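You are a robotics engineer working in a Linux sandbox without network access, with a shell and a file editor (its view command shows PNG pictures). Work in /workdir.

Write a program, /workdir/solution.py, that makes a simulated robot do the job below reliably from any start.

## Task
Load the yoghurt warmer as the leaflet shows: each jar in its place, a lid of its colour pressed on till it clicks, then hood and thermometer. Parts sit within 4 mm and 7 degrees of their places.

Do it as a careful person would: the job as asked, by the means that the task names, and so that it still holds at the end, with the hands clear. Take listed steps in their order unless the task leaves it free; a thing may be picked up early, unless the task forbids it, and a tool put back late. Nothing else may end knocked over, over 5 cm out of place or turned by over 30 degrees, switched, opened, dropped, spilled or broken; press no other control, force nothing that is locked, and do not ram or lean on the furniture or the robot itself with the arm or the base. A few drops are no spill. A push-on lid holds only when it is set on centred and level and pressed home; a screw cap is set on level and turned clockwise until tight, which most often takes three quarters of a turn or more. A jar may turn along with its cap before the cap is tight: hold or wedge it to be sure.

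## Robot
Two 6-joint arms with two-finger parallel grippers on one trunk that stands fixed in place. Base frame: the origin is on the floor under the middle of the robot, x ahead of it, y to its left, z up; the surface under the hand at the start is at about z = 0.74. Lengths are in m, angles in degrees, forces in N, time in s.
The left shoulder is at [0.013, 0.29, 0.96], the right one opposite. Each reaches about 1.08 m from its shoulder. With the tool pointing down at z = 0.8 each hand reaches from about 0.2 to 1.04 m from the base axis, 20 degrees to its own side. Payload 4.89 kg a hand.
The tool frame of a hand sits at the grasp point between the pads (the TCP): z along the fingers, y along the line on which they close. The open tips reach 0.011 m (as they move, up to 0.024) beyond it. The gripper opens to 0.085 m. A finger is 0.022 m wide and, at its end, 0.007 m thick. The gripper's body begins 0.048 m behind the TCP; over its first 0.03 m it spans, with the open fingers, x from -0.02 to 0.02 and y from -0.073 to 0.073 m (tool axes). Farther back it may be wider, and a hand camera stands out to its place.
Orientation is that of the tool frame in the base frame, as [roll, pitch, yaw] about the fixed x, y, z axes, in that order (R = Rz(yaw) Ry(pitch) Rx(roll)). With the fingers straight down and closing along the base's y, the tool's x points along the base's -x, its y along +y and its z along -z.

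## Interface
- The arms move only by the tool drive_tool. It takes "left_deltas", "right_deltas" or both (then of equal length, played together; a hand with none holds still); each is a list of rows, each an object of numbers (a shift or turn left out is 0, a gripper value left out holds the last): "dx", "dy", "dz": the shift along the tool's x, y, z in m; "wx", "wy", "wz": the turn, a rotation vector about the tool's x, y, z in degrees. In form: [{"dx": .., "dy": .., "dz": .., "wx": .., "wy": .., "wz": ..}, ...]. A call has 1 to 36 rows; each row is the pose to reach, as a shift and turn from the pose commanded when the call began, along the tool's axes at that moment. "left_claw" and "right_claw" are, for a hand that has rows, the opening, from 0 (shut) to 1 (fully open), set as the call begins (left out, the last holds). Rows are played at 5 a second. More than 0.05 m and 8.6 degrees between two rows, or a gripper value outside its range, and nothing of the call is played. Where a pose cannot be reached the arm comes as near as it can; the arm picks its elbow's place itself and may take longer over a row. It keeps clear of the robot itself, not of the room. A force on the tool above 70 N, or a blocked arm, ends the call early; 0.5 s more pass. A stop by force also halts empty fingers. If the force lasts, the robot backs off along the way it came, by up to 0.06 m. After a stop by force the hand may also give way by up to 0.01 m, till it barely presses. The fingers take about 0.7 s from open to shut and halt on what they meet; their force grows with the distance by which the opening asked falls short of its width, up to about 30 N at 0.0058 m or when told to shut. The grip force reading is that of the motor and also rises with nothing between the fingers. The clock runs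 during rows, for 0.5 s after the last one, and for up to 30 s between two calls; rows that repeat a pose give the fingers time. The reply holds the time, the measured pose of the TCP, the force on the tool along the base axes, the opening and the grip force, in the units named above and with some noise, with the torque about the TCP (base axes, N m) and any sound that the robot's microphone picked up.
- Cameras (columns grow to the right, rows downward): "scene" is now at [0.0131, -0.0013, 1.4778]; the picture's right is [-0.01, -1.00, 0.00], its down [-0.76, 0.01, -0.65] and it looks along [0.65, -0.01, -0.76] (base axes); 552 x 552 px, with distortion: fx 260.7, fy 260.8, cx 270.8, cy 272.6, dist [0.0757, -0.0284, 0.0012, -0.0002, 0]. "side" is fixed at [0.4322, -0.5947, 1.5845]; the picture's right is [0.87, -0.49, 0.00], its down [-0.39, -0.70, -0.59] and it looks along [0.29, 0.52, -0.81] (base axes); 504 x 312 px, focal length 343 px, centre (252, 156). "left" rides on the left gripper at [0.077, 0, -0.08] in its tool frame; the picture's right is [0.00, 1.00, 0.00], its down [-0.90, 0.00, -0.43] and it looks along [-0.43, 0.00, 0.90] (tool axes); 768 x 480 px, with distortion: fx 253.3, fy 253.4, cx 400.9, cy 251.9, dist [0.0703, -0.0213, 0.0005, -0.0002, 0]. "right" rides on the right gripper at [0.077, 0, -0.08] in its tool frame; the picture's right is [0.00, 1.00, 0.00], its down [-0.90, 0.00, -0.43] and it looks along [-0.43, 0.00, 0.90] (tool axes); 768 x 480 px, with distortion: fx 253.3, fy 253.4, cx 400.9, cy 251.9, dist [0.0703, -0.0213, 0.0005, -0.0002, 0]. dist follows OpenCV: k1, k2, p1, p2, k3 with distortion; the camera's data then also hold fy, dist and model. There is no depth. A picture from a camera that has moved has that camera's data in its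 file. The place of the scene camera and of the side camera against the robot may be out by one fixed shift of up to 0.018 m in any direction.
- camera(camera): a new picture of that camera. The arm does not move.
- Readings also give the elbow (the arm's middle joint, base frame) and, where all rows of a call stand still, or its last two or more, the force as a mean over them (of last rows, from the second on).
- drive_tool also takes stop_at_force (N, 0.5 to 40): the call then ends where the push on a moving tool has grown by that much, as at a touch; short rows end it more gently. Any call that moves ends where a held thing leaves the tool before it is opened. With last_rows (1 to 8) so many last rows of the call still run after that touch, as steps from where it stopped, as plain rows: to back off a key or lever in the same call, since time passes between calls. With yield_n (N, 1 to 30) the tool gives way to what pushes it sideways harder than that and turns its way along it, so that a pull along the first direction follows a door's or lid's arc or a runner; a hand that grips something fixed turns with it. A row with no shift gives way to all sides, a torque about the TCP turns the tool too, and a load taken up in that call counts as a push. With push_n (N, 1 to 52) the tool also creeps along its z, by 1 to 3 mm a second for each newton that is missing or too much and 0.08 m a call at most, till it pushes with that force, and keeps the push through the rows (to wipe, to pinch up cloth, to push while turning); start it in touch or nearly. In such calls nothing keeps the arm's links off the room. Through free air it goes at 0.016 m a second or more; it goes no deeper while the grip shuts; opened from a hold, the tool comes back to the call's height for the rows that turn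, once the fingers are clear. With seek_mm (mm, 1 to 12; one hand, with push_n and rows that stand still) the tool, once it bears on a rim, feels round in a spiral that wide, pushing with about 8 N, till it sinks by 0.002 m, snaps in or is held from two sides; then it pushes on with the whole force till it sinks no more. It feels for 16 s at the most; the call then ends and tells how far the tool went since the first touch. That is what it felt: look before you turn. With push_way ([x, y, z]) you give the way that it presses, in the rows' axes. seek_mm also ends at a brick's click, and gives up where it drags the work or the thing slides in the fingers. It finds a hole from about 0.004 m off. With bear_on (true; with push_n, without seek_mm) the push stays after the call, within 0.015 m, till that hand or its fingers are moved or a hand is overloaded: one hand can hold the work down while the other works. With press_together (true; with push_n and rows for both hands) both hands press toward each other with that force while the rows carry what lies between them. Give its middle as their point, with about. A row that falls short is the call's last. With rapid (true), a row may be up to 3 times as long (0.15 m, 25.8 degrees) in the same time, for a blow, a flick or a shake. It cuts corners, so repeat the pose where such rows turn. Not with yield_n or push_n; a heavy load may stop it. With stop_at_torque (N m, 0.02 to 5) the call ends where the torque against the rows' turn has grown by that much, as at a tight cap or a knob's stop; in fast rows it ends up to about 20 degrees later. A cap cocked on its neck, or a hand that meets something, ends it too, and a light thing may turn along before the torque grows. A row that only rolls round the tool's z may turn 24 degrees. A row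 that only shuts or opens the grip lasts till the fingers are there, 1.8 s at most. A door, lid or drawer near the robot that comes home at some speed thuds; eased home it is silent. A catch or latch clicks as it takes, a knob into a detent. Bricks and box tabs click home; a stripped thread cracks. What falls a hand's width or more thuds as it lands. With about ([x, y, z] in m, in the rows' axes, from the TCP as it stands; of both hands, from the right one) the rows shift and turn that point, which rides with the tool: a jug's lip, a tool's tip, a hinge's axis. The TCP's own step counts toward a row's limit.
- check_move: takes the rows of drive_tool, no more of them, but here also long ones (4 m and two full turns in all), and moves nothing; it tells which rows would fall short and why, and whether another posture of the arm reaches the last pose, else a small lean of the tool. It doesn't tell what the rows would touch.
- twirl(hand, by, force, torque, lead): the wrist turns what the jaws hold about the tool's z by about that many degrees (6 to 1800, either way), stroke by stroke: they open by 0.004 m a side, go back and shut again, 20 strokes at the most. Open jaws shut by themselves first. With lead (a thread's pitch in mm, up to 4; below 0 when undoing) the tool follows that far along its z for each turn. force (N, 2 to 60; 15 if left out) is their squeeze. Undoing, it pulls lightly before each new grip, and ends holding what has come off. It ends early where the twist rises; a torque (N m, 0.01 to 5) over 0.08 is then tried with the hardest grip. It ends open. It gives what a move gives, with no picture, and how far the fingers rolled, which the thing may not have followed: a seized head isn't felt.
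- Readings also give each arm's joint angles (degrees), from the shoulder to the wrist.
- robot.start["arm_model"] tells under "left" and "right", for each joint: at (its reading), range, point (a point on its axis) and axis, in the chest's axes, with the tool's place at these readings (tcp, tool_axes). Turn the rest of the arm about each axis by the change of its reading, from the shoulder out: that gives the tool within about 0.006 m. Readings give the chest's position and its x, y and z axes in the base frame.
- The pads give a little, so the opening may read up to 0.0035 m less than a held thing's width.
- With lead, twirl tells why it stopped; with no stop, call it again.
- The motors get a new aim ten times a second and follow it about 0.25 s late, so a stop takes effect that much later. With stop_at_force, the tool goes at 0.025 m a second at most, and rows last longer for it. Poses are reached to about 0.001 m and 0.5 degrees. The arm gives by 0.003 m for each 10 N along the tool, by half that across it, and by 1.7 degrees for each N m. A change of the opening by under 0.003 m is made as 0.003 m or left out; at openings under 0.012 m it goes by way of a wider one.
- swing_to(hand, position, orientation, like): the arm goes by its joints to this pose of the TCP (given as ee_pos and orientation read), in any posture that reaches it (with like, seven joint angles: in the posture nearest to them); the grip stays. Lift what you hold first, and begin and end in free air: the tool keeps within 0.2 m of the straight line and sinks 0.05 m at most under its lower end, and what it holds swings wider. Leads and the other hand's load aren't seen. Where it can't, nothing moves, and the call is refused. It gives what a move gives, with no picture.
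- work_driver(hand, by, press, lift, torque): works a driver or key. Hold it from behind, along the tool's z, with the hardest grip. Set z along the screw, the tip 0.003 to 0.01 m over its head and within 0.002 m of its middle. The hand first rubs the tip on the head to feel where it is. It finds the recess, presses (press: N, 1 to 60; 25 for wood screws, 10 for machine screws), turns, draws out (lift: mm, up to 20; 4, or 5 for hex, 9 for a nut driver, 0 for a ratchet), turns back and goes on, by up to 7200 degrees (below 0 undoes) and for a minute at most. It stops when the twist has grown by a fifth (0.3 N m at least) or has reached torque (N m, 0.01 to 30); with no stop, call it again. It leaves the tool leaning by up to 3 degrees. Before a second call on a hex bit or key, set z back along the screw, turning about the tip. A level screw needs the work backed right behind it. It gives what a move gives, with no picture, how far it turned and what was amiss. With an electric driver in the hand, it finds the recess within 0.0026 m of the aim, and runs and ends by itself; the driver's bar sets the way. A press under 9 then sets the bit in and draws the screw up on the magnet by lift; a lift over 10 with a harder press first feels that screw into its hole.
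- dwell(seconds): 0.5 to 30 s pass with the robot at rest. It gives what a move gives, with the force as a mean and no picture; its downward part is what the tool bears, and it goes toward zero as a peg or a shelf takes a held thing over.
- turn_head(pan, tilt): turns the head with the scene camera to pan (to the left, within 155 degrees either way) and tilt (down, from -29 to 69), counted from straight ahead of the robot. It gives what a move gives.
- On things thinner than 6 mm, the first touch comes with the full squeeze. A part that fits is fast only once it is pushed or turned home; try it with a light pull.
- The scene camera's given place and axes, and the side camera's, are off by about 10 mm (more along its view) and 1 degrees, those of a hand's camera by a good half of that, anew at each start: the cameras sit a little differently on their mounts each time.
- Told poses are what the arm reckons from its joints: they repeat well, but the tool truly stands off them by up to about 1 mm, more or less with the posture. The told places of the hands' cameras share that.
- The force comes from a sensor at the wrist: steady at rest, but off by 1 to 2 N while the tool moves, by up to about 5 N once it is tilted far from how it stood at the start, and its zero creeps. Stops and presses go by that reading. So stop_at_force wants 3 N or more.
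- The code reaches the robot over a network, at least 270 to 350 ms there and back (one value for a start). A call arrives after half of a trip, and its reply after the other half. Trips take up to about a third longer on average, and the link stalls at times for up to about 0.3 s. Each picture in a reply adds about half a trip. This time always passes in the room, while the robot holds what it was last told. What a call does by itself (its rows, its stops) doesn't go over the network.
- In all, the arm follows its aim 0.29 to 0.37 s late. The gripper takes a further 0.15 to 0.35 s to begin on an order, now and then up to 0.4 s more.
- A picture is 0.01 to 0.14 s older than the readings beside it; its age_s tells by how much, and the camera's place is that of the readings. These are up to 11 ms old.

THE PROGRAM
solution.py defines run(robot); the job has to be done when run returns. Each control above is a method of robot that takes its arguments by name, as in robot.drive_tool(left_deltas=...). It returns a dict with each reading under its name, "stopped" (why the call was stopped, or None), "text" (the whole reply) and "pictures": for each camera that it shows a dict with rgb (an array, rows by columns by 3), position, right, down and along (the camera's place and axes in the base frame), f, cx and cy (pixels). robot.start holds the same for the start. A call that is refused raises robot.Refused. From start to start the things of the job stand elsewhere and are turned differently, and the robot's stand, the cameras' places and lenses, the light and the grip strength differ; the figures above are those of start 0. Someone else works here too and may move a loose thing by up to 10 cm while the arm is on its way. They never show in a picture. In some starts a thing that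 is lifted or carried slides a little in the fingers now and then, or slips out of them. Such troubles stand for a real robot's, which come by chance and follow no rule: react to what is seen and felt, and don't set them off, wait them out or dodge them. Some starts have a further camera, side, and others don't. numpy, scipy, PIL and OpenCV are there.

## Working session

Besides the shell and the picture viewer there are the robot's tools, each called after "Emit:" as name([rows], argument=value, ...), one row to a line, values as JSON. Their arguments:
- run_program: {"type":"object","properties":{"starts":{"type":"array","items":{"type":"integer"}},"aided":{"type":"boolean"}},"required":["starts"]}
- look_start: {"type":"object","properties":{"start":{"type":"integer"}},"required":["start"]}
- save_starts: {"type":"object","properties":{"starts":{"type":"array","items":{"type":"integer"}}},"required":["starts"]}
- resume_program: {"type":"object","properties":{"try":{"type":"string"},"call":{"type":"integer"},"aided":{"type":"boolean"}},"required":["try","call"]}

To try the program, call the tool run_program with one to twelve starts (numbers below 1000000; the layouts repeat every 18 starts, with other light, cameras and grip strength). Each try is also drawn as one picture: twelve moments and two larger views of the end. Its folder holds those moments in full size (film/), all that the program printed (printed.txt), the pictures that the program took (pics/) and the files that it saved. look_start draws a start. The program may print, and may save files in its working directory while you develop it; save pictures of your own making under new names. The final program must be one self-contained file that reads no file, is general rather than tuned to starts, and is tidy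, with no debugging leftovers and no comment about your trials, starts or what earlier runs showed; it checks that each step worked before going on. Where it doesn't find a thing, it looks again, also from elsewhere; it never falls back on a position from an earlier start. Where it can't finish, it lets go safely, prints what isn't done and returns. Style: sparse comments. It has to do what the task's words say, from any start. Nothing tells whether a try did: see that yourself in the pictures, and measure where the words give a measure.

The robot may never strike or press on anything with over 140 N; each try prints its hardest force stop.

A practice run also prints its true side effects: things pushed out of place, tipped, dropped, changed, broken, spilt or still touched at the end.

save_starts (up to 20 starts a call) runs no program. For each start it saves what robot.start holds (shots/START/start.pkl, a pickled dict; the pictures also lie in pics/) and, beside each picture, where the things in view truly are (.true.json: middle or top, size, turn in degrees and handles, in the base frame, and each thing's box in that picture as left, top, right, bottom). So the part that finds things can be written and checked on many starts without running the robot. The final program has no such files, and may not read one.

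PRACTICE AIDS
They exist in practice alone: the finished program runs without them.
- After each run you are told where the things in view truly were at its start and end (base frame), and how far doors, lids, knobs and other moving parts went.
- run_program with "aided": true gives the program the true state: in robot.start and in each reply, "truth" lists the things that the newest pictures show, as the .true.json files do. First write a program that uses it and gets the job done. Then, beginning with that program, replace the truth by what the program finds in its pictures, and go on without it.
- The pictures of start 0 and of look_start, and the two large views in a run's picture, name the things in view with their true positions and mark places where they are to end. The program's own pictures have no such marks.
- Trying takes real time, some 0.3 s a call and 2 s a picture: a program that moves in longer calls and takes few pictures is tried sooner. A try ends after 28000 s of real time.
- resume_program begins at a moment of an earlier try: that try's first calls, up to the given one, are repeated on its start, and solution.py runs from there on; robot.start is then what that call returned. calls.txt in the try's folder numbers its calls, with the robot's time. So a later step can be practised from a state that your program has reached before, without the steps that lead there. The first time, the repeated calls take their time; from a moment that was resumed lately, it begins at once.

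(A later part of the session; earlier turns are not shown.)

```bash
cd /workdir && sed -n 1,380p s3_job.py
```

```text
# ---------------------------------------------------------------- the table

AREA = (0.75, 0.08), (0.44, 0.7)  # middle and half size of what the arms can reach
SURVEY_HEIGHT = 1.06
SURVEY_STOPS = {  # x, y, yaw, tilt
    "left": [(0.5, 0.5, 0, 0), (0.7, 0.5, 30, 0), (0.88, 0.45, -20, 10),
             (0.86, 0.2, 20, 10), (0.7, 0.17, -30, 0), (0.5, 0.17, 0, 0)],
    "right": [(0.5, -0.33, 0, 0), (0.7, -0.35, -30, 0), (0.88, -0.33, 20, 10),
              (0.84, -0.1, 0, 10), (0.68, -0.06, 30, 0), (0.5, -0.06, 0, 0)],
}
ALL_ROUND = [(0, 0, 0.2), (0, -0.11, 0.17), (-0.11, 0, 0.17), (0, 0.11, 0.17), (0.09, 0, 0.17)]


class Stuck(Exception):
    """The job cannot be carried on."""


class Table:
    """Knows where the things are, and moves the arms among them."""

    def __init__(self, robot):
        self.arms = [Arm(robot, side) for side in ("right", "left")]
        self.leaflet, self.warmer, self.block, self.rack, self.hood, self.thermometer = map(
            Thing, (LEAFLET_KIND, WARMER_KIND, BLOCK_KIND, RACK_KIND, HOOD_KIND, THERMOMETER_KIND))
        self.lids = [Thing(LID_KINDS[c]) for c in COLOURS * 2]
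        self.jars = [Thing(JAR_KINDS[c]) for c in COLOURS * 2]
        self.things = [self.leaflet, self.warmer, self.block, self.rack, self.hood,
                       *self.lids, *self.jars, self.thermometer]
        self.outline, self.strains, self.fitted = None, {}, []
        self.wanted, self.doubtful = None, set()
        self.shifts = cycle((0, 0.04, -0.04))

    def standing(self, but=None):
        return [t for t in self.things if t.local and t is not but and t.host not in self.arms]

    def gap(self, points, but=None, limit=0.1):
        """The least distance from these points to any standing thing."""
        low, high = points.min(axis=0) - limit, points.max(axis=0) + limit
        for thing in self.standing(but):
            corners = thing.pose(thing.points)
            if (corners.min(axis=0) < high).all() and (corners.max(axis=0) > low).all():
                limit = min(limit, thing.distance(points).min())
        return limit

    def room(self, arm, tool, points, but=None):
        wrist = arm.wrist(tool)[3]
        return min(self.gap(points, but, 0.025), self.gap(wrist, but, 0.085) - 0.06,
                   wrist[:, 2].min() - TABLE - 0.06)

    def headroom(self, points):
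        """How far these points have to rise to pass over all but the leaflet."""
        tops = [t.pose(t.points)[:, 2].max() for t in self.standing(self.leaflet)]
        return max(max(tops + [TABLE + KNOB_TOP]) + 0.02 - points[:, 2].min(), 0)

    def hover(self, arm, tool):
        """The tool pose drawn up in the plane of the pads until hand and load are clear."""
        way = UP - tool.axes[:, 1] * tool.axes[2, 1]
        return tool.shifted(way / way[2] * self.headroom(arm.body(tool)))

    def travel(self, arm, goal):
        for other in self.arms:
            if other is not arm and goal is not arm.home:
                self.park(other)
        routes = []
        for lift, back in sorted(product((0, 0.04, 0.1, 0.18), (0, 0.05, 0.12, 0.2)), key=sum):
            vias = [p.shifted([-back, 0, lift]) for p in (arm.aim, goal)] if lift or back else []
            stops = [arm.aim, *vias, goal]
            poses = [p for leg in zip(stops, stops[1:]) for p in arm.path(*leg, 0.02)]
            rooms = [self.room(arm, p, arm.body(p)) for p in [arm.aim] + poses]
            if all(arm.wrist(p)[1] < 0.812 for p in poses):
                routes.append((min(rooms), stops[1:]))
                if min(rooms) > min(0.014, rooms[0], rooms[-1]) - 2 * MM:
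                    break
        room, stops = max(routes, key=FIRST, default=(0, []))
        if room <= 0:
            raise Mishap(f"the {arm.side} arm has no clear way")
        for stop in stops:
            arm.move(stop, 0.025 if arm.held else 0.045)

    def park(self, arm):
        if not arm.parked:
            self.travel(arm, arm.home)

    def look(self, arms, eye, target):
        """A view of the target from that place, or None where no hand can take it."""
        options = []
        for arm, yaw, tilt in product(arms, range(0, 360, 20), (0, 15, 30)):
            axes = hand_axes(yaw, tilt)
            tool = Frame(eye - axes @ CAMERA, axes)
            x, y, _ = unit(target - eye) @ axes
            if -0.5 < x < 0.1 and abs(y) < 0.5 and arm.effort(tool) < np.inf:
                options.append((arm.effort(tool), arm, tool))
        for _, arm, tool in sorted(options, key=FIRST):
            if self.room(arm, tool, arm.body(tool)) > 0.012:
                self.travel(arm, tool)
                return arm.view()
        return None

    def candidates(self, swept, thing, count=1):
        """The best poses of a sweep at places that no other thing takes up."""
        scores, places, yaws = swept
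        middle = thing.points.mean(axis=0)[0] * 2 * (thing is self.thermometer)
        ahead = places + middle * np.c_[np.cos(np.radians(yaws)), np.sin(np.radians(yaws)), 0 * yaws]
        keep = np.flatnonzero(scores > thing.kind.least)
        for other, points in product(self.standing(thing), (places, ahead)):
            keep = keep[other.distance(points[keep] - UP * thing.kind.rest) > 0.012]
        if not len(keep):
            return []
        found = peaks((scores[keep], places[keep], yaws[keep]), count, 0.06)
        return [pose for score, pose in found if score > 0]

    def examine_thermometer(self, pose, arms):
        """Its exact pose from close views in the plane of the dial, or None if it is not there."""
        kind = THERMOMETER_KIND
        views = [self.look(arms, pose([0.01, y, 0.17]), pose([0.025, 0, 0])) for y in (-0.04, 0.04)]
        views = [view for view in views if view]
        if not views:
            return None
        yaws, height = pose.yaw + np.arange(-20, 21, 1.0), pose.origin[2] - TABLE
        score, pose = peaks(sweep(views, kind.coarse, pose.xy, 0.03, yaws, height, MM))[0]
        found = fit(views, kind.shape, pose, reaches=(3, 2, 1.6))
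        return found.pose if score > 0.55 and found.support > 0.4 else None

    def examine(self, thing, place):
        """The (score, pose) of a part that lies any way up near a place; no pose if it doesn't."""
        kind, arm = thing.kind, min(self.arms, key=lambda arm: length(arm.shoulder - place))
        views = list(filter(None, [self.look([arm], place + eye, place) for eye in ALL_ROUND]))
        turns = leanings(26, 13, range(0, 180, 9)) if kind.wide else leanings(180, 20)
        score, pose = tumble(views, kind.creases, place, turns)
        former = thing.pose or pose
        if not kind.wide:
            pose = squared(pose, thing.middle, kind.rest_lean, former)
        elif pose.axes[:, 0] @ former.axes[:, 0] < 0:
            pose = pose @ Frame([0, 0, 0], turn("z", 180))
        height = pose(thing.points)[:, 2].min() - TABLE
        taken = self.gap(pose([thing.middle]) + UP * 5 * MM, thing) == 0
        if score < 0.42 or height < -8 * MM or taken:
            return 0, None
        return score, pose.shifted(-UP * height) if height < 3 * MM else pose

    def hints(self, views, thing):
        """Places where a part may have fallen, the likeliest first."""
        kind = thing.kind
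        if kind.hue:
            alike = [t for t in self.standing(thing) if t.kind in (kind, LID_KINDS.get(kind.hue))]
            views = [view.without([self.leaflet, *alike]) for view in views]
            swept = blotches(views, kind.hue, *AREA, np.ptp(kind.creases[0].points[:, 1]))
        else:
            levels = (([view.without(self.standing(thing)) for view in views], AREA, 0),
                      (views, (self.warmer.pose.xy, 0.07), WARMER_LEDGE + HOOD_TOP))
            looks = (DIAL_FACE, [0], 2 * DIAL_HALF), (kind.coarse, kind.yaws, kind.rest)
            sweeps = [sweep(some, shape, *area, yaws, base + height, 2.4 * MM)
                      for (some, area, base), (shape, yaws, height) in product(levels, looks)]
            swept = map(np.concatenate, zip(*sweeps))
        return [pose.origin for _, pose in peaks(swept, 12, 0.05)
                if self.gap(pose([UP * 8 * MM]), thing) > 0]

    def rummage(self, views, thing):
        """Looks closely for a part that may have fallen."""
        places = ([thing.pose(thing.middle)] if thing.pose else []) + self.hints(views, thing)
        findings = [(0, thing.pose)]
        for place in places[:5]:
            if findings[-1][0] < 0.55:
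                findings.append(self.examine(thing, place))
        thing.pose = max(findings, key=FIRST)[1]

    def spot(self, views, things, slack=0):
        sweeps = {}
        for thing in things:
            thing.pose = None
        for thing in things:
            kind = thing.kind
            if kind not in sweeps:
                sweeps[kind] = sweep(views, kind.coarse or kind.shape, *AREA, kind.yaws, kind.rest,
                                     (2.4 + slack) * MM, slack)
            if thing is self.thermometer:
                poses = (self.examine_thermometer(pose, self.arms)
                         for pose in self.candidates(sweeps[kind], thing, 5))
            else:
                poses = self.candidates(sweeps[kind], thing)
            thing.pose = next(filter(None, poses), None)

    def tour(self):
        """Views of the whole table from above for each arm, from other places each time."""
        views, shift = {}, next(self.shifts)
        for arm in self.arms:
            replies = []
            for x, y, yaw, tilt in SURVEY_STOPS[arm.side]:
                self.travel(arm, Frame([x - abs(shift), y + shift, SURVEY_HEIGHT],
                                       hand_axes(yaw, tilt)))
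                if arm.opening < 0.08:
                    arm.jaws(FULL_OPENING)
                replies.append(arm.picture())
            if arm.grey is None:
                arm.grey = np.median([table_grey(r["pictures"][arm.side]) for r in replies], axis=0)
            views[arm] = [arm.view(reply) for reply in replies]
        return views

    def calibrate(self, views, things, reach):
        marks = [(t.kind.coarse, t.kind.shape, t.pose) for t in things if t.pose]
        for arm in self.arms:
            arm.mount = calibrate(views[arm], marks, arm.mount, reach)

    def first_survey(self):
        """Finds everything and calibrates the cameras; returns the leaflet's colours."""
        for arm in self.arms:
            arm.move(Frame([*arm.aim.xy, SURVEY_HEIGHT], arm.aim.axes))
        views = self.tour()
        wide = sum(views.values(), [])
        vivid = [lid for lid in self.lids if lid.kind is not LID_KINDS["white"]]
        self.spot(wide, [self.leaflet] + vivid, slack=1)
        places = [lid.pose.xy for lid in vivid if lid.pose]
        if not places or not self.leaflet.pose:
            raise Mishap("the lids or the leaflet are not in sight")
        for arm in self.arms:
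            base = arm.shoulder[:2]
            out = min(places, key=lambda xy: length(xy - [0.5, 0])) - base
            x, y = base + unit(out) * min(length(out), 0.8)
            x = min(x, self.leaflet.pose.origin[0] - 0.16)
            for yaw, height in ((-75, 0.12), (0, 0.14), (75, 0.12)):
                self.travel(arm, Frame([x, y, TABLE + height], hand_axes(yaw - 30 * arm.sign)))
                views[arm].append(arm.view())
        self.calibrate(views, vivid, 0.025)
        self.spot(wide, self.things[:-1])
        self.calibrate(views, self.lids + self.jars, 0.008)
        self.spot(wide, [self.thermometer])
        if not self.warmer.pose or not self.leaflet.pose:
            raise Mishap("the warmer or the leaflet is not in sight")
        self.warmer.pose = face_panel(wide, self.warmer.pose)
        colours = read_plan(wide, self.leaflet.pose)
        if not colours:
            raise Mishap("the leaflet is unreadable")
        self.outline = cv2.convexHull(np.float32([t.pose.xy for t in self.standing()]))
        return colours

    def survey(self):
        """Finds all loose things anew."""
        views = sum(self.tour().values(), [])
        self.find_warmer(views, 0.2)
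        loose = [thing for thing in self.things[2:] if not thing.host]
        self.spot(views, loose)
        self.doubtful.add(self.wanted)
        for thing in loose:
            if thing.kind in self.doubtful:
                self.rummage(views, thing)

    def refit(self, views, thing):
        found = fit(views, thing.kind.shape, thing.pose, (2, 2, 0, 0, 0, 1), (3, 2, 1.6))
        good = found.support > 0.4 and found.seen > (0.1 if thing.kind.wide else 0.4)
        if good:
            thing.pose = found.pose
        return good

    def find_warmer(self, views, reach=0.13):
        """Updates the warmer and the rack in it; tells whether it stood where it was expected."""
        closed = self.hood.host is self.warmer
        mark, shape, swing = (self.hood, KNOB, 0) if closed else (self.warmer, WARMER, 39)
        filling = [t for t in self.standing() if t.host and t in self.jars + self.lids]
        views = views if closed else [view.without(filling) for view in views]
        old = mark.pose
        scores, places, yaws = sweep(views, shape, old.xy, reach,
                                     old.yaw + np.arange(-swing, swing + 1, 1.5),
                                     old.origin[2] - TABLE)
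        scores[length(places - old.origin) < 0.005] *= 1.15
        found = fit(views, shape, peaks((scores, places, yaws))[0][1], (2, 2, 0, 0, 0, swing / 30))
        if found.support < 0.3:
            return False
        self.warmer.pose = found.pose @ old.inverse() @ self.warmer.pose
        if self.rack in self.fitted and not closed:
            self.refit(views, self.rack)
        return length(found.pose.xy - old.xy) < 0.008


# ---------------------------------------------------------------- the job

Plan = namedtuple("Plan", "cost arm thing grip start goal", defaults=[None] * 5)
NO_PLAN = Plan(np.inf)
Task = namedtuple("Task", "kind host seat depth")
STEM_DOWN = turn("y", 90)
NUDGES = [(0, 0, 0), (0, 1, 0), (0, -1, 0), (1, 0, 0), (-1, 0, 0), (0, 0, 1), (0, 0, -1),
          (1, 1, 0), (-1, -1, 0), (1, -1, 0), (-1, 1, 0)]


class Job(Table):
    def strain(self, arm, thing, pose, grip):
        """The cost of holding a thing at a pose; infinite where the hand does not fit or reach."""
        tool = pose @ grip.tool
        key = arm, thing, *np.rint(tool(np.eye(3)) / MM).ravel()
        if key not in self.strains:
            cost = arm.effort(tool)
            if cost < np.inf:
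                lift = max(self.headroom(pose(thing.points)), 0.05)
                cost = max(cost, arm.effort(tool.shifted(UP * lift)))
            if cost < np.inf:
                hand = tool(hand_points(grip.width + 6 * MM))
                room = self.room(arm, tool, hand, thing)
                cost += 0.012 / room if room > MM and hand[:, 2].min() > TABLE else np.inf
            self.strains[key] = cost + 0.3 * (grip.depth < 8 * MM)
        return self.strains[key]

    def plan(self, thing, start, goals, steepest=90):
        """The easiest way to carry a thing to one of the goals in a single grip."""
        best = NO_PLAN
        picks = [(self.strain(arm, thing, start, grip) + 0.5 * arm.parked, arm, grip)
                 for arm in self.arms for grip in thing.kind.grips
                 if (goals[0] @ grip.tool).axes[2, 2] < -np.cos(np.radians(steepest))]
        for cost, arm, grip in sorted(picks, key=FIRST):
            if cost >= best.cost:
                break
            for goal in goals:
                twist = 3 - np.sum(start.axes * goal.axes)
                total = cost + self.strain(arm, thing, goal, grip) + twist / 8
                if total < best.cost:
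                    best = Plan(total, arm, thing, grip, start, goal)
        return best

    def free_places(self, thing, yaws):
        """Poses on the bare table, the roomiest and handiest first."""
        places = []
        for x, y, yaw in lattice(np.arange(0.45, 1.0, 0.03), np.arange(-0.4, 0.6, 0.03), yaws):
            if cv2.pointPolygonTest(self.outline, (x, y), True) > -0.01:
                pose = flat((x, y), thing.kind.rest, yaw)
                gap = self.gap(pose(thing.points), thing, 0.07)
                far = max(length(pose.xy - arm.shoulder[:2]) for arm in self.arms)
                cost = 4 * max(far - 0.82, 0) + length(pose.xy - thing.pose.xy) - 6 * gap
                if gap > 0.012:
                    places.append((cost, pose))
        return [pose for _, pose in sorted(places, key=FIRST)]

    def stances(self, thing, place):
        """The poses in which a part can be put down there: right way up, and on its side."""
        if not thing.kind.on_side:
            return [place], []
        upright = [place.spun(t) for t in range(0, 360, 15)]
        return upright, [pose @ thing.kind.on_side for pose in upright[::3]]

    def plan_relay(self, thing, goals):
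        """The first leg of a way by a place on the table, with the cost of all legs."""
        best, kind = NO_PLAN, thing.kind
        yaws = range(90, 271, 45) if thing is self.thermometer else [thing.pose.yaw]
        on_end = thing.upset and (thing.pose @ thing.kind.solids[0].frame).lean < 1
        starts = [thing.pose.spun(t) for t in range(0, 360, 30 if on_end else 360)]
        for i, place in enumerate(self.free_places(thing, yaws)[:160:2]):
            if i >= 4 and best.cost < np.inf:
                break
            upright, sides = self.stances(thing, place)
            last = self.plan(thing, place, goals, kind.steepest).cost
            ways = [(upright, last)] + [([side], self.plan(thing, side, upright).cost + last)
                                        for side in sides if thing.upset]
            for (stops, onward), start in product(ways, starts):
                first = self.plan(thing, start, stops) if onward < best.cost else NO_PLAN
                if first.cost + onward < best.cost:
                    best = first._replace(cost=first.cost + onward)
        return best

    def rise(self, arm):
        arm.move(self.hover(arm, arm.aim), 0.012)

    def close_up(self, arm, thing, grip):
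        """The exact pose of a part that lies level, or None if it is not there."""
        kind = thing.kind
        if thing is self.thermometer:
            return self.examine_thermometer(thing.pose, [arm])
        self.travel(arm, self.hover(arm, thing.pose @ grip.tool))
        found = locate(arm.view(), kind.shape, thing.pose, 0.012, FREE if kind.wide else SLIDE,
                       4 * kind.wide, (kind.coarse or []) + kind.shape)
        return found.pose if found.support > 0.45 else None

    def pick(self, arm, thing, grip):
        if arm.opening < 0.08:
            arm.jaws(FULL_OPENING)
        pose = None if thing.upset else self.close_up(arm, thing, grip)
        if not pose and (thing.astray or thing.kind in self.doubtful):
            _, pose = self.examine(thing, thing.pose(thing.middle))
            if pose and self.strain(arm, thing, pose, grip) == np.inf:
                pose = None
        if not pose:
            thing.move_to(None, thing.pose)
```

```bash
cd /workdir && sed -n 380,670p s3_job.py; cat dev.py inject.py
```

```text
            thing.move_to(None, thing.pose)
            raise Mishap(f"the {thing.kind.name} is not where it was")
        thing.move_to(None, pose)
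        self.grasp(arm, thing, pose, grip)

    def grasp(self, arm, thing, pose, grip, slack=3 * MM):
        tool = pose @ grip.tool
        room = self.room(arm, tool, tool(hand_points(grip.width + 6 * MM)), thing)
        self.travel(arm, self.hover(arm, tool).shifted(UP * 0.005))
        arm.jaws(grip.width + np.clip(room + slack, 6 * MM, 24 * MM))
        if all(arm.lower(tool, force) > slack - MM for force in (5, 8)):
            raise Mishap(f"something is in the way of the {thing.kind.name}")
        arm.jaws(grip.width - 12 * MM)
        if abs(arm.opening + MM - grip.width) > slack:
            raise Mishap(f"the fingers missed the {thing.kind.name}")
        arm.held, arm.grip = thing, grip
        thing.move_to(arm, pose)
        thing.local = thing.local.shifted([0, -thing.local(grip.anchor)[1], 0])
        self.rise(arm)

    def fish_out(self, lid):
        """Pinches a wedged lid by its highest edge and lays it on the table, any way up."""
        top, across = max(lid.pose(lid.points), key=UP.dot), lid.pose.axes[:, 1]
        hanging = (Frame(top + UP * 5 * MM, np.c_[-UP, across, np.cross(across, UP)])
                   @ Frame([LID_RADIUS, 0, -LID_TOP / 2]))
        picks = [(self.strain(arm, lid, hanging, grip), arm, grip)
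                 for arm, grip in product(self.arms, LID_PINCHES)]
        cost, arm, grip = min(picks, key=FIRST)
        if cost == np.inf:
            raise Mishap(f"no hand can take the {lid.kind.name}")
        self.grasp(arm, lid, hanging, grip, 9 * MM)
        self.free_hands()

    def measure_load(self, arm, view):
        """Follows the held thing if it has slid or swung between the fingers."""
        thing, kind = arm.held, arm.held.kind
        if thing is self.thermometer:
            return
        pose = view.tool @ thing.local
        pivot = Frame(pose(arm.grip.anchor), view.tool.axes)
        freedom = (2, 0.3, 4, 0, 4, 2) if kind.wide else (0.1, 0.1, 4, 0, 0, 0)
        fits = []
        for swing, slide in product((0, -5, 5) if kind.wide else (0,), (0, -3, 3, -6, 6, -9, 9, 12)):
            guess = pivot @ Frame(UP * slide * MM, turn("y", swing)) @ pivot.inverse() @ pose
            fits.append(fit([view], kind.in_hand or kind.shape, guess, freedom, pivot=pivot))
            if fits[0].support > 0.8:
                break
        found = max(fits, key=lambda f: f.support + 0.1 * (f is fits[0]))
        if found.support < 0.45:
            return
        slide = pivot.inverse()(found.pose(arm.grip.anchor))[2]
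        slid = thing.local.shifted(UP * slide)
        swung = view.tool.inverse() @ found.pose
        if length(swung(thing.points) - slid(thing.points)).max() > 4 * MM:
            thing.local = swung
        elif abs(slide) > 1.5 * MM:
            thing.local = slid

    def peer(self, arm, tool, ahead, aside, lift):
        """A view past the load, taken as far off a tool pose as asked or as there is room for."""
        left = tool.axes[:, 1] * [1, 1, 0]
        shift = np.cross(left, UP) * ahead + left * aside
        for share, extra in product((1, 0.7, 0.3), (0, 0.04)):
            moved = tool.shifted(shift * share + UP * (lift + extra))
            if arm.effort(moved) < np.inf and self.room(arm, moved, arm.body(moved)) > 0.012:
                tool = moved
                break
        self.travel(arm, tool)
        view = arm.view()
        self.measure_load(arm, view)
        return view.without([arm.held])

    def sight(self, arm, host, seat):
        """Looks at the warmer, the host and the load just before the load goes in."""
        thing, steady = arm.held, False
        if thing.kind.wide:
            ahead = max(0.095 - thing.local(thing.points)[:, 0].max(), -0.03)
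            outlooks = [[(ahead + more, aside, lift) for aside in (-0.11, 0.11)]
                        for more, lift in ((0, 0), (0.01, 0), (-0.02, 0), (0.05, 0.04))]
        else:
            outlooks = [[(0.04, 0, 0)], [(0.01, 0.05, 0)], [(0.01, -0.05, 0)], [(0.03, 0, 0.06)]]
        for outlook in outlooks:
            above = self.hover(arm, host.pose @ seat @ thing.local.inverse())
            views = [self.peer(arm, above, *offset) for offset in outlook]
            steady = self.find_warmer(views)
            if steady and (host not in self.jars or self.refit(views, host)):
                break
        if not steady:
            raise Mishap(f"the place for the {thing.kind.name} is not in sight")

    def settle(self, arm, goal, depth):
        """Lowers the load into its seat, trying a little aside where it catches on the edge."""
        stride = (6 if arm.held is self.thermometer else 2) * MM
        for x, y, yaw in NUDGES:
            nudged = goal.spun(yaw).shifted(self.warmer.pose.axes @ [x, y, 0] * stride)
            tool = nudged @ arm.held.local.inverse()
            if x or y or yaw:
                arm.move(tool.shifted(UP * (depth + 6 * MM)), 4 * MM)
            for force in (5, 10):
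                left = arm.feel(tool, force)
                if arm.clicked or -8 * MM < left < min(depth / 3, 8 * MM):
                    return True
                if not 0 < left < depth + 5 * MM:
                    return False
        return False

    def let_go(self, arm):
        thing = arm.release()
        arm.jaws(arm.grip.width + 6 * MM)
        return thing

    def insert(self, arm, task, seat):
        for _ in range(3):
            self.sight(arm, task.host, seat)
            goal = task.host.pose @ seat
            self.travel(arm, self.hover(arm, goal @ arm.held.local.inverse()))
            arm.clicked = False
            if self.settle(arm, goal, task.depth):
                self.let_go(arm).move_to(task.host, goal)
            self.rise(arm)
            if not arm.held:
                return
        raise Mishap(f"the {task.kind.name} does not go into its place")

    def set_down(self, arm, place):
        thing = arm.held
        self.travel(arm, self.hover(arm, place @ thing.local.inverse()))
        self.measure_load(arm, arm.view())
        tool = place @ thing.local.inverse()
        self.travel(arm, self.hover(arm, tool))
        if arm.feel(tool, beyond=tool(hand_points(arm.grip.width))[:, 2].min() - TABLE) > 8 * MM:
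            raise Mishap(f"something is under the {thing.kind.name}")
        if thing in self.lids and place.lean > 45 and arm.grip.width > LID_TOP:
            # Drawn along on its edge, a lid turns between the fingers and lies down top up.
            arm.press([arm.aim.shifted(-place.axes[:, 2] * min(i, 6) * 4 * MM)
                       for i in range(1, 9)], 15)
            place = place @ thing.kind.on_side.inverse()
        self.let_go(arm).pose = place
        self.rise(arm)

    def press(self, arm, lid):
        """Presses a lid home with the fingertips until it clicks."""
        if not arm.clicked:
            arm.jaws(0.013)
            axes = arm.aim.axes
            toe = [0.011 * np.clip(-10 * axes[2, 0], -1, 1), 0, tip_reach(0.013)]
            tool = Frame(lid.pose(UP * LID_TOP) - axes @ toe, axes)
            arm.move(tool.shifted(UP * 0.01))
            if abs(arm.feel(tool)) < 4 * MM:
                for force in (28, 40, 52):
                    if not arm.clicked:
                        arm.press([arm.aim] * 8, force)
            arm.move(tool.shifted(UP * 0.033))
        if not arm.clicked:
            raise Mishap(f"the {lid.kind.name} did not click")

    def confirm(self, arm, thing, seat):
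        """Checks from above that a fitted part sits in its place."""
        arm.jaws(FULL_OPENING)
        top = np.r_[thing.pose.xy, thing.pose(thing.points)[:, 2].max()]
        if arm.aim.lean < 25 and self.seated(arm.view(), thing, seat):
            return
        for shift in ([-0.04, 0, 0.15], [0, 0.04, 0.17], [0, -0.04, 0.17]):
            view = self.look([arm], top + shift, top)
            if view and self.seated(view, thing, seat):
                return
        raise Mishap(f"the {thing.kind.name} does not sit in its place")

    def seated(self, view, thing, seat):
        if thing is self.thermometer:
            face = Frame(thing.pose([-DIAL_HALF, 0, 0]))
            found = fit([view], DIAL_FACE, face, SLIDE)
            return found.support > 0.4 and length(found.pose.xy - face.xy) < 4 * MM
        if thing.kind.wide:
            found = fit([view], thing.kind.shape, thing.host.pose @ seat, FREE, (5, 4, 2.5, 1.6))
            error = (thing.host.pose @ seat).inverse() @ found.pose
            if found.support < 0.5 or error.lean > 1.3 or abs(error.origin[2]) > 2.5 * MM:
                return False
        self.find_warmer([view])
        return self.refit([view], thing) and length(thing.local.origin - seat.origin) < 4 * MM

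    def goals(self, task):
        turns = (0, 180) if task.kind in (RACK_KIND, HOOD_KIND) else range(0, 360, 15)
        return [(task.host.pose @ task.seat).spun(t) for t in turns]

    def advance(self, tasks):
        """Carries the handiest part to its seat, or else to where a hand can take it there."""
        self.strains.clear()
        pairs = [(thing, task) for thing, task in product(self.standing(), tasks)
                 if thing.kind is task.kind and thing not in self.fitted]
        pairs = [(thing, task) for thing, task in pairs if thing.astray] or pairs
        self.wanted = (pairs[0][1] if pairs else tasks[0]).kind
        if not pairs:
            raise Mishap(f"no {self.wanted.name} is in sight")
        ways = [(self.plan(thing, thing.pose, self.goals(task), task.kind.steepest), task)
                for thing, task in pairs if not thing.upset] or [(NO_PLAN, tasks[0])]
        plan, task = min(ways, key=lambda way: way[0].cost - 20 * self.goals(way[1])[0].origin[0])
        if plan.cost > 9:
            for thing, some in dict(pairs).items():
                relay = self.plan_relay(thing, self.goals(some))
                if relay.cost < plan.cost:
                    plan, task = relay, None
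        _, arm, thing, grip, start, goal = plan
        if not thing:
            if pairs[0][0] not in self.lids or not pairs[0][0].upset:
                raise Mishap(f"no hand can take the {self.wanted.name}")
            self.fish_out(pairs[0][0])
            return
        self.wanted, thing.pose = thing.kind, start
        self.pick(arm, thing, grip)
        if not task:
            self.set_down(arm, goal)
            return
        seat = task.host.pose.inverse() @ goal
        self.insert(arm, task, seat)
        if thing in self.lids:
            self.press(arm, thing)
        else:
            self.confirm(arm, thing, seat)
        self.fitted.append(thing)
        tasks.remove(task)

    def free_hands(self):
        for arm in self.arms:
            if not arm.held and arm.opening < 0.075:
                arm.jaws(arm.opening + 8 * MM)
            self.rise(arm)
            if arm.held:
                poses = (pose for place in self.free_places(arm.held, range(0, 360, 45))[:400]
                         for pose in sum(self.stances(arm.held, place), []))
                pose = next((p for p in poses if self.strain(arm, arm.held, p, arm.grip) < 7), None)
                if not pose:
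                    raise Mishap(f"there is no room to put the {arm.held.kind.name} down")
                self.set_down(arm, pose)

    def persist(self, step):
        """Takes a step; after a mishap it frees the hands, looks round and takes it again."""
        for attempt in range(6):
            try:
                if attempt and self.outline is not None:
                    self.free_hands()
                    self.survey()
                return step()
            except Mishap as mishap:
                print(f"Setback: {mishap}.")
        raise Stuck

    def install(self, tasks):
        for _ in range(2 * len(tasks) + 8):
            self.persist(lambda: self.advance(tasks))
            if not tasks:
                return
        raise Stuck

    def steps(self, colours):
        yield [Task(RACK_KIND, self.warmer, Frame(UP * WARMER_FLOOR), WARMER_TOP - WARMER_FLOOR)]
        way = np.sign(self.rack.local.axes[0, 0])
        yield [Task(JAR_KINDS[colour], self.rack, Frame([way * x, way * y, 0]), RACK_PLATE)
               for (x, y), colour in zip(HOLES, colours)]
        yield [Task(lid.kind, jar, Frame(UP * LID_SEAT), JAR_TOP - LID_SEAT)
               for lid, jar in zip(self.lids, self.jars)]
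        yield [Task(HOOD_KIND, self.warmer, Frame(UP * WARMER_LEDGE), WARMER_TOP - WARMER_LEDGE)]
        yield [Task(THERMOMETER_KIND, self.hood, Frame(UP * (KNOB_TOP + DIAL_HALF), STEM_DOWN),
                    STEM_END - DIAL_HALF)]

    def load_warmer(self):
        for tasks in self.steps(self.persist(self.first_survey)):
            self.install(tasks)

    def withdraw(self):
        self.free_hands()
        for arm in self.arms:
            self.park(arm)


def run(robot):
    job = Job(robot)
    with suppress(Stuck):
        job.load_warmer()
    with suppress(Stuck):
        job.persist(job.withdraw)
    undone = [thing.kind.name for thing in job.things[3:] if thing not in job.fitted]
    print("Not fitted: " + ", ".join(undone) + "." if undone else "The warmer is loaded.")


# ---- development wrapper
import pickle, time, traceback, os
cv2.setNumThreads(1)
np.set_printoptions(precision=1, suppress=True, linewidth=200)
class Dev:
    out=None; truth=[]; n=0; pics=0; job=None; mishaps=0; limit=MAXMISHAPS; quiet=False
def log(*a): print(*a,file=Dev.out,flush=True)
class Rec:
    def __init__(s,r): s.r=r; s.start=r.start; s.Refused=r.Refused; s.f=open('rec.pkl','wb'); pickle.dump({k:v for k,v in r.start.items() if k!='pictures'},s.f)
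    def __getattr__(s,name):
        def call(**k):
            r=getattr(s.r,name)(**k)
            q=dict(r); q['pictures']={c:{**p,'rgb':cv2.imencode('.png',p['rgb'])[1]} for c,p in (r.get('pictures') or {}).items()}
            pickle.dump((name,k,q),s.f); s.f.flush(); return r
        return call
class Logged:
    def __init__(s,r): s.r=r; s.start=r.start; s.Refused=r.Refused
    def __getattr__(s,name):
        def call(**k):
            r=getattr(s.r,name)(**k); Dev.n+=1
            if name=='camera':
                Dev.truth=r.get('truth',[]); log(f'  #{Dev.n} pic {k["camera"]}')
            else:
                h='left' if 'left_deltas' in k else 'right'
                o={a[-5:]:np.round(b,2).tolist() for a,b in k.items() if 'deltas' not in a}
                x={a[:50]:str(b)[:150] for a,b in r.items() if a not in s.start and a not in('truth','pictures') and 'mean f' not in a and 'allow' not in a and 'as was asked' not in str(b)}
                log(f'  #{Dev.n}{"" if o or x else "~"} t{r["t"]:.0f} {h[0]}',(np.array(r[h+'_ee_pos'])-[0,0,TABLE])*1e3,'F',np.array(r[h+'_force']),'w%.1f'%(r[h+'_grip_width']*1e3),o or '',x or '','touch' if 'as was asked' in str(r['stopped']) else '')
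            return r
        return call
def terr(thing):
    n=thing.kind.name.split()[-1]; n={'jar':'yoghurt jar','warmer':'yoghurt warmer'}.get(n,n)
    c=[t for t in Dev.truth if n in t['name']]
    if not c or not thing.local: return ''
    m=thing.pose((thing.points.min(0)+thing.points.max(0))/2)
    t=min(c,key=lambda t:length(m-t['centre']))
    return 'err %s yaw %.1f tilt %s'%((m-t['centre'])*1e3,wrap(thing.pose.yaw-t['yaw'],90) if len(thing.kind.yaws)>1 else 0,t['tilt'])
def brief(a):
    if isinstance(a,Thing): return a.kind.name
    if isinstance(a,Task): return a.kind.name+' on '+a.host.kind.name
    if isinstance(a,Arm): return a.side
    if isinstance(a,Grip): return 'grip(w%.0f lean%.0f)'%(a.width*1e3,a.tool.lean)
    if isinstance(a,Frame): return '%s y%.1f'%(a.origin*1e3,a.yaw)+(' tilt%.0f'%np.degrees(np.arccos(max(a.axes[2,2],-1))) if a.axes[2,2]<.999 else '')
    if type(a) is tuple: return '%.2f %s'%(a[0],brief(a[1]))
    if isinstance(a,(list,dict)): return '[%d]'%len(a)
    return str(a)[:60]
def spy(cls,name,after=None):
    f=getattr(cls,name,None)
    if not f: return
    def g(self,*a,**k):
        Dev.job=self
        if not after: log(name.upper(),*map(brief,a),'cpu%.0f'%time.process_time())
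        r=f(self,*a,**k)
        if after: log(' ',name,brief(r),after(self,*a))
        return r
    setattr(cls,name,g)
for _n in('pick','insert','set_down','press','confirm','survey','free_hands','advance','plan_relay'): spy(Job,_n)
spy(Job,'find_warmer',lambda s,*a:terr(s.warmer)); spy(Job,'refit',lambda s,v,t,*a:brief(t)+' '+brief(t.local)+' '+terr(t))
_ml=Job.measure_load
def measure_load(s,arm,view):
    Dev.quiet=True; old=arm.held.local; F=[]; h=Dev.hook; Dev.hook=lambda *a:F.append(a); _ml(s,arm,view); Dev.quiet=False; Dev.hook=h
    if F:
        b=max(F,key=lambda a:a[3].support); h(*b); d=b[3].pose@(view.tool@old).inverse()
        log('  load s%.2f/%.2f'%(F[0][3].support,b[3].support),(b[3].pose.origin-view.tool(old.origin))*1e3,d.rotation,'MOVED' if arm.held.local is not old else '',terr(arm.held))
    else: log('  load',terr(arm.held))
Job.measure_load=measure_load
spy(Job,'rummage'); spy(Job,'examine',lambda s,t,p:'%s at %s'%(t.kind.name,p*1e3)); spy(Job,'examine_thermometer',lambda s,*a:'')
spy(Job,'spot',lambda s,v,ts,*a:'; '.join(t.kind.name+' '+(str(np.int32(np.r_[t.pose.xy*1e3,t.pose.yaw])) if t.pose else 'NONE') for t in ts))
_fit,_cal,_peaks=fit,calibrate,peaks
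def fit(views,shape,pose,*a,**k):
    r=_fit(views,shape,pose,*a,**k); d=pose.inverse()@r.pose
    if not Dev.quiet: log('    fit s%.2f v%.2f'%(r.support,r.seen),d.origin*1e3,d.rotation)
    Dev.last=(views,shape,pose,r); Dev.hook(views,shape,pose,r)
    return r
Dev.hook=lambda *a:None
def peaks(*a,**k):
    r=_peaks(*a,**k)
    if not Dev.quiet: log('    ~peaks',[round(float(s),2) for s,p in r])
    return r
def calibrate(*a):
    Dev.quiet=True; r=_cal(*a); Dev.quiet=False; log('  cal',r*1e3); return r
def _mi(self,m):
    Exception.__init__(self,m); log('MISHAP',m); Dev.mishaps+=1
    if Dev.mishaps>Dev.limit: raise KeyError('too many mishaps: '+m)
Mishap.__init__=_mi
_run=run
def run(robot,record=True):
    Dev.out=open('log.txt' if record else '/tmp/replay%d.txt'%os.getpid(),'w')
    try: _run(Logged(Rec(robot) if record else robot))
    except Exception: log(traceback.format_exc()); print(traceback.format_exc()[-300:])

_follow=Arm.follow;_pk=Job.pick
class Inj: left=None; rng=None; last=False; n=0
def pick(s,arm,thing,grip):
    Inj.left=None
    if Inj.rng is None: Inj.rng=np.random.default_rng(int(s.warmer.pose.origin[0]*1e6))
    upset=thing.upset
    _pk(s,arm,thing,grip)
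    p=ODDS[thing.kind.name.split()[-1]]
    if not upset and thing.kind not in s.doubtful and Inj.n<MOST and Inj.rng.random()<p:
        Inj.left=int(Inj.rng.uniform(0,1.15)*length(arm.aim.xy-s.warmer.pose.xy)/.025)
Job.pick=pick
def follow(s,poses):
    if s.held and Inj.left is not None:
        k=Inj.left
        if k<len(poses):
            Inj.left=None;Inj.n+=1
            if k: _follow(s,poses[:k])
            log('INJECT',s.held.kind.name)
            s.drive((poses[k:]+poses[-1:]*4)[:5],**{s.side+'_claw':(s.grip.width+.008)/FULL_OPENING});s.jaws(s.grip.width-12*MM)
        else: Inj.left-=len(poses)
    return _follow(s,poses)
Arm.follow=follow
```

```bash
cd /workdir && ls runs | tail -12; ls runs/028_start15; cat ev.sh; ./ev.sh 15 | tail -70 | cut -c1-330
```

```text
027_start10
027_start11
027_start2
027_start3
027_start8
027_start9
028_start12
028_start13
028_start14
028_start15
028_start16
028_start2
calls.txt
film.png
log.txt
printed.txt
solution.py
#!/bin/bash
d=$(ls -d /workdir/runs/*_start$1 | tail -1); echo "== $d"
awk '{ if (match($0,/#[0-9]+/)) n=substr($0,RSTART+1,RLENGTH-1)+0; print n, $0 }' $d/log.txt | sed -n "/${2:-MISHAP}/,\$p" | grep -E "INJECT|MISHAP|examine |PICK|SET_DOWN" | sed 's/  */ /g; s/ cpu.*//; s/ [a-z ]* at \[.*//; s/ out of the fingers//' | cut -c1-150 | head -${3:-60}
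== /workdir/runs/028_start15
61 MISHAP the rack slipped
105 examine 0.81 [796.9 37.4 773.4] y137.9
105 PICK left rack grip(w15 lean0)
122 PICK left purple jar grip(w50 lean0)
137 PICK right green jar grip(w50 lean0)
153 PICK right green jar grip(w50 lean22)
168 PICK right purple jar grip(w50 lean22)
176 INJECT purple jar
178 MISHAP the purple jar slipped
222 examine 0.50 [ 731.9 -116.6 765. ] y56.3 tilt90
232 examine 0.50 [ 732.7 -116.6 765. ] y45.0 tilt90
242 examine 0.47 [ 732.7 -115.7 765. ] y71.6 tilt90
252 examine 0.50 [ 731.6 -115.9 765. ] y63.4 tilt90
262 examine 0.00 None
262 PICK left purple jar grip(w50 lean48)
272 examine 0.51 [ 731.9 -116.6 765. ] y71.6 tilt90
278 SET_DOWN left [ 630. -220. 740.] y-18.7
284 PICK left purple jar grip(w50 lean12)
300 PICK right white jar grip(w50 lean12)
309 INJECT white jar
311 MISHAP the white jar slipped
355 examine 0.74 [ 930.9 -129.8 740. ] y0.0
366 examine 0.59 [ 776.3 -109.4 765. ] y123.7 tilt90
366 PICK right white jar grip(w50 lean48)
376 examine 0.60 [ 776.3 -109.4 765. ] y123.7 tilt90
384 SET_DOWN right [ 630. -250. 740.] y18.7
390 PICK left white jar grip(w50 lean0)
406 PICK right white jar grip(w50 lean12)
429 PICK left green lid grip(w54 lean0)
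438 INJECT green lid
440 MISHAP the green lid slipped
485 examine 0.66 [ 816.2 -129.5 740. ] y0.0
498 examine 0.65 [861.5 65. 808.3] y-0.0
498 PICK left green lid grip(w54 lean0)
518 PICK left white lid grip(w54 lean0)
538 PICK left purple lid grip(w54 lean12)
558 PICK left purple lid grip(w54 lean0)
567 INJECT purple lid
569 MISHAP the purple lid slipped
614 examine 0.66 [ 816.1 -129.5 740. ] y0.0
624 examine 0.60 [793.7 -67.1 740. ] y0.0
624 PICK right purple lid grip(w54 lean0)
644 PICK right green lid grip(w54 lean0)
664 PICK right white lid grip(w54 lean12)
685 PICK left hood grip(w28 lean0)
693 INJECT hood
695 MISHAP the hood slipped
741 examine 0.72 [646.3 380.2 740.2] y80.0
741 PICK left hood grip(w28 lean0)
770 MISHAP no hand can take the thermometer
812 examine 0.59 [662.6 151.6 758. ] y59.7
812 MISHAP no hand can take the thermometer
854 examine 0.61 [662.4 151.7 758. ] y59.7
854 MISHAP no hand can take the thermometer
896 examine 0.61 [662.9 151.8 758. ] y60.2
896 MISHAP no hand can take the thermometer
938 examine 0.60 [662.5 151.6 758. ] y60.0
938 MISHAP no hand can take the thermometer
980 examine 0.61 [662.4 151.2 758. ] y60.5
980 MISHAP no hand can take the thermometer
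```

```bash
cd /workdir && cat state.py resume.py ds.py t30.py sn5.py; ls -la runs/*/rec.pkl
```

```text
"""job(RUN,CALL): a Job of the current core in the state of that run"""
import subprocess,pickle,os,shutil,rp
from core import *
def job(run,N):
    d=rp.rundir(str(run));cache='/tmp/state_%s_%d.pkl'%(os.path.basename(d),N)
    if not os.path.exists(cache):
        shutil.copy('solution.py','/tmp/keep.py');subprocess.run(['python','resume.py',str(run),str(N),'sn1.py']);shutil.copy('/tmp/keep.py','solution.py')
    S=pickle.load(open(cache,'rb'))
    j=Job(rp.Replay(d))
    for t,(h,l) in zip(j.things,S['things']):
        t.host=None if h is None else j.things[h];t.local=l and Frame(l[0],np.array(l[1]))
    j.fitted=[j.things[i] for i in S['fitted']];j.outline=np.float32(S['outline'])
    for a,(m,g) in zip(j.arms,S['arms']): a.mount=np.array(m);a.grey=np.float32(g)
    return j
"""resume.py RUN CALL snippet.py : solution.py = dev build + the state at the first advance() after CALL + snippet(job)"""
import rp,sys,pickle,os,numpy as np
d=rp.rundir(sys.argv[1]);N=int(sys.argv[2]);cache='/tmp/state_%s_%d.pkl'%(os.path.basename(d),N)
if not os.path.exists(cache):
    m=rp.module(d)
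    def trap(name):
        f=getattr(m.Job,name)
        def g(s,*a):
            if m.Dev.n>=N:
                S=dict(things=[(s.things.index(t.host) if t.host in s.things else None,t.local and (t.local.origin.tolist(),t.local.axes.tolist())) for t in s.things],
                  fitted=[s.things.index(t) for t in getattr(s,"fitted",[t for t in s.things if t.host])],arms=[(a.mount.tolist(),a.grey.tolist()) for a in s.arms],outline=s.outline.tolist(),n=m.Dev.n)
                pickle.dump(S,open(cache,'wb'));raise SystemExit
            return f(s,*a)
        setattr(m.Job,name,g)
    trap('advance');trap('free_hands')
    try: m.run(rp.Replay(d),False)
    except SystemExit: pass
S=pickle.load(open(cache,'rb'));print('state after call',S['n'])
open('solution.py','w').write(open('devsol.py').read()+'\nSTATE=%r\n'%S+open(sys.argv[3]).read()+'''
def _run(robot):
    job=Job(robot)
    for t,(h,l) in zip(job.things,STATE['things']):
        t.host=None if h is None else job.things[h];t.local=l and Frame(l[0],np.array(l[1]))
    job.fitted=[job.things[i] for i in STATE['fitted']];job.outline=np.float32(STATE['outline'])
    for a,(m,g) in zip(job.arms,STATE['arms']): a.mount=np.array(m);a.grey=np.float32(g)
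    snippet(job)
''')
from pv import *
def cases(d):
    r=Run(d);out=[]
    for part in r.log.split('CLOSE ')[1:]:
        t=eval(part.split('\n')[0]);out.append((t,[int(x) for x in re.findall(r'#(\d+) pic',part.split('\nEND')[0])]))
    tour=[int(x) for x in re.findall(r'#(\d+) pic',r.log.split('TOUR')[1].split('CLOSE')[0])]
    return r,tour,out
if __name__=='__main__':
  ims=[]
  for d in ('017_start40','018_start37'):
    r,tour,C=cases(d);print(re.findall('MISHAP.*|NOPLAN.*',r.log))
    for t,ns in C:
        print(t['name'],t['centre'],t['tilt'],len(ns));ims.append(crop(r.view(ns[1]),t['centre'],62,S=2))
  mont(ims,'v/a.png',cols=8,scale=.78,rot=True)
from ds import *
import core
N={'plain':'white','pandan':'green','taro':'purple'}
def data():
    for d in ('017_start40','018_start37'):
        r,_,C=cases(d)
        for t,ns in C:
            if t['name'].endswith('jar'): yield t,[r.view(n) for n in ns]
    for d,last,name,p in (('027_start2',124,'pandan',[.769,.073,.785]),('021_start0',None,'taro',[.735,-.258,.769]),('021_start1',None,'taro',[.56,.14,.78]),('021_start2',259,'plain',[.76,.06,.78]),('021_start2',249,'plain',[.61,-.29,.77])):
        r=Run(d);last=last or int(re.search(r'#(\d+) pic \w+\n  examine 0',r.log).group(1));ns=[n for n in r.pics if n<=last][-5:]
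        yield r.truth(ns[0],name,np.array(p))[1],[r.view(n) for n in ns]
for t,V in data():
    c=N[t['name'].split()[0]];p=np.array(t['centre']);out=[]
    base=JAR_KINDS[c].creases
    for K in (base,base+[blade(ring(23.2*MM,0,border(HUES[c]),count=96),-UP)],base+[blade(ring(22.6*MM,MM,border(HUES[c]),1.8*MM,count=96),-UP)]):
        s,P=tumble(V,K,p+[.008,-.006,.004],leanings(180,20))
        out.append('%.2f %.1f %d'%(s,length(P(UP*.029)-p)*1e3,np.degrees(np.arccos(P.axes[2,2]))-t['tilt']))
    print(c,t['tilt'],' | '.join(out),flush=True)
def snippet(job):
    t=[t for t in job.lids+job.jars if t.pose and t.upset][0]
    job.doubtful.add(t.kind)
    jar=[j for l,j in zip(job.lids,job.jars) if l.kind is t.kind and not any(x.host is j for x in job.lids)][0]
    job.install([Task(t.kind,jar,Frame(UP*LID_SEAT),JAR_TOP-LID_SEAT)])
-rw-r--r-- 1 agent agent  2816239 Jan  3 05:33 runs/007_start2/rec.pkl
-rw-r--r-- 1 agent agent 23523420 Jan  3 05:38 runs/008_start2/rec.pkl
-rw-r--r-- 1 agent agent 31493499 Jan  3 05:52 runs/009_start2/rec.pkl
-rw-r--r-- 1 agent agent 12155635 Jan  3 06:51 runs/011_start2/rec.pkl
-rw-r--r-- 1 agent agent  9728729 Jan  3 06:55 runs/012_start11/rec.pkl
-rw-r--r-- 1 agent agent 36119670 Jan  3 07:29 runs/013_start11/rec.pkl
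-rw-r--r-- 1 agent agent 36871009 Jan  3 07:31 runs/013_start13/rec.pkl
-rw-r--r-- 1 agent agent  6291479 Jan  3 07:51 runs/014_start17/rec.pkl
-rw-r--r-- 1 agent agent 24995388 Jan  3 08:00 runs/015_start17/rec.pkl
-rw-r--r-- 1 agent agent 35284052 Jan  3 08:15 runs/016_start36/rec.pkl
-rw-r--r-- 1 agent agent 36865816 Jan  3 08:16 runs/016_start37/rec.pkl
-rw-r--r-- 1 agent agent 30915118 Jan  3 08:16 runs/016_start40/rec.pkl
-rw-r--r-- 1 agent agent 35951103 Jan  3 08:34 runs/017_start40/rec.pkl
-rw-r--r-- 1 agent agent 17043979 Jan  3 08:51 runs/019_start38/rec.pkl
-rw-r--r-- 1 agent agent 14448496 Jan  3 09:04 runs/020_start41/rec.pkl
-rw-r--r-- 1 agent agent 22562881 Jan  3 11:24 runs/023_start5/rec.pkl
-rw-r--r-- 1 agent agent 21785298 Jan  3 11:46 runs/024_start6/rec.pkl
-rw-r--r-- 1 agent agent 27357347 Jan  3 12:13 runs/025_start4/rec.pkl
-rw-r--r-- 1 agent agent 13135915 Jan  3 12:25 runs/026_start4/rec.pkl
```

```bash
cd /workdir && grep -nE "spot|find_warmer|refit" runs/028_start15/log.txt | cut -c1-420 | (head -6; echo ...; tail -8)
```

```text
34:  spot None leaflet [988  56   2]; green lid [ 811 -134    0]; purple lid [ 716 -171    0]; green lid [699 -86   0]; purple lid [624 -86   0]
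68:  spot None leaflet [990  53   2]; warmer [795 120  98]; block [625 120   0]; rack [908 428  27]; hood [656 380  92]; white lid [ 711 -363    0]; green lid [702 -87   0]; purple lid [ 718 -167    0]; white lid [606  -1   0]; green lid [ 814 -126    0]; purple lid [625 -85   0]; white jar [ 800 -332    0]; green jar [ 812 -212    0]; purple jar [ 632 -176    0]; white jar [ 932 -131    0]; green jar [ 954 -332    0
79:  spot None thermometer [602 226 -12]
100:  find_warmer True err [-0.4  0.2  0.4] yaw 0.3 tilt 0
140:  find_warmer False err [-1.1 -0.3  0.4] yaw -0.2 tilt 0
163:  spot None block [625 120   0]; rack NONE; hood [656 380  92]; white lid [606  -3   0]; green lid [702 -87   0]; purple lid [ 718 -167    0]; white lid [ 711 -363    0]; green lid [ 814 -126    0]; purple lid [625 -85   0]; white jar [ 800 -332    0]; green jar [ 812 -212    0]; purple jar [ 634 -179    0]; white jar [ 932 -131    0]; green jar [ 954 -332    0]; purple jar [ 632 -318    0]; thermometer [602 226 
...
```

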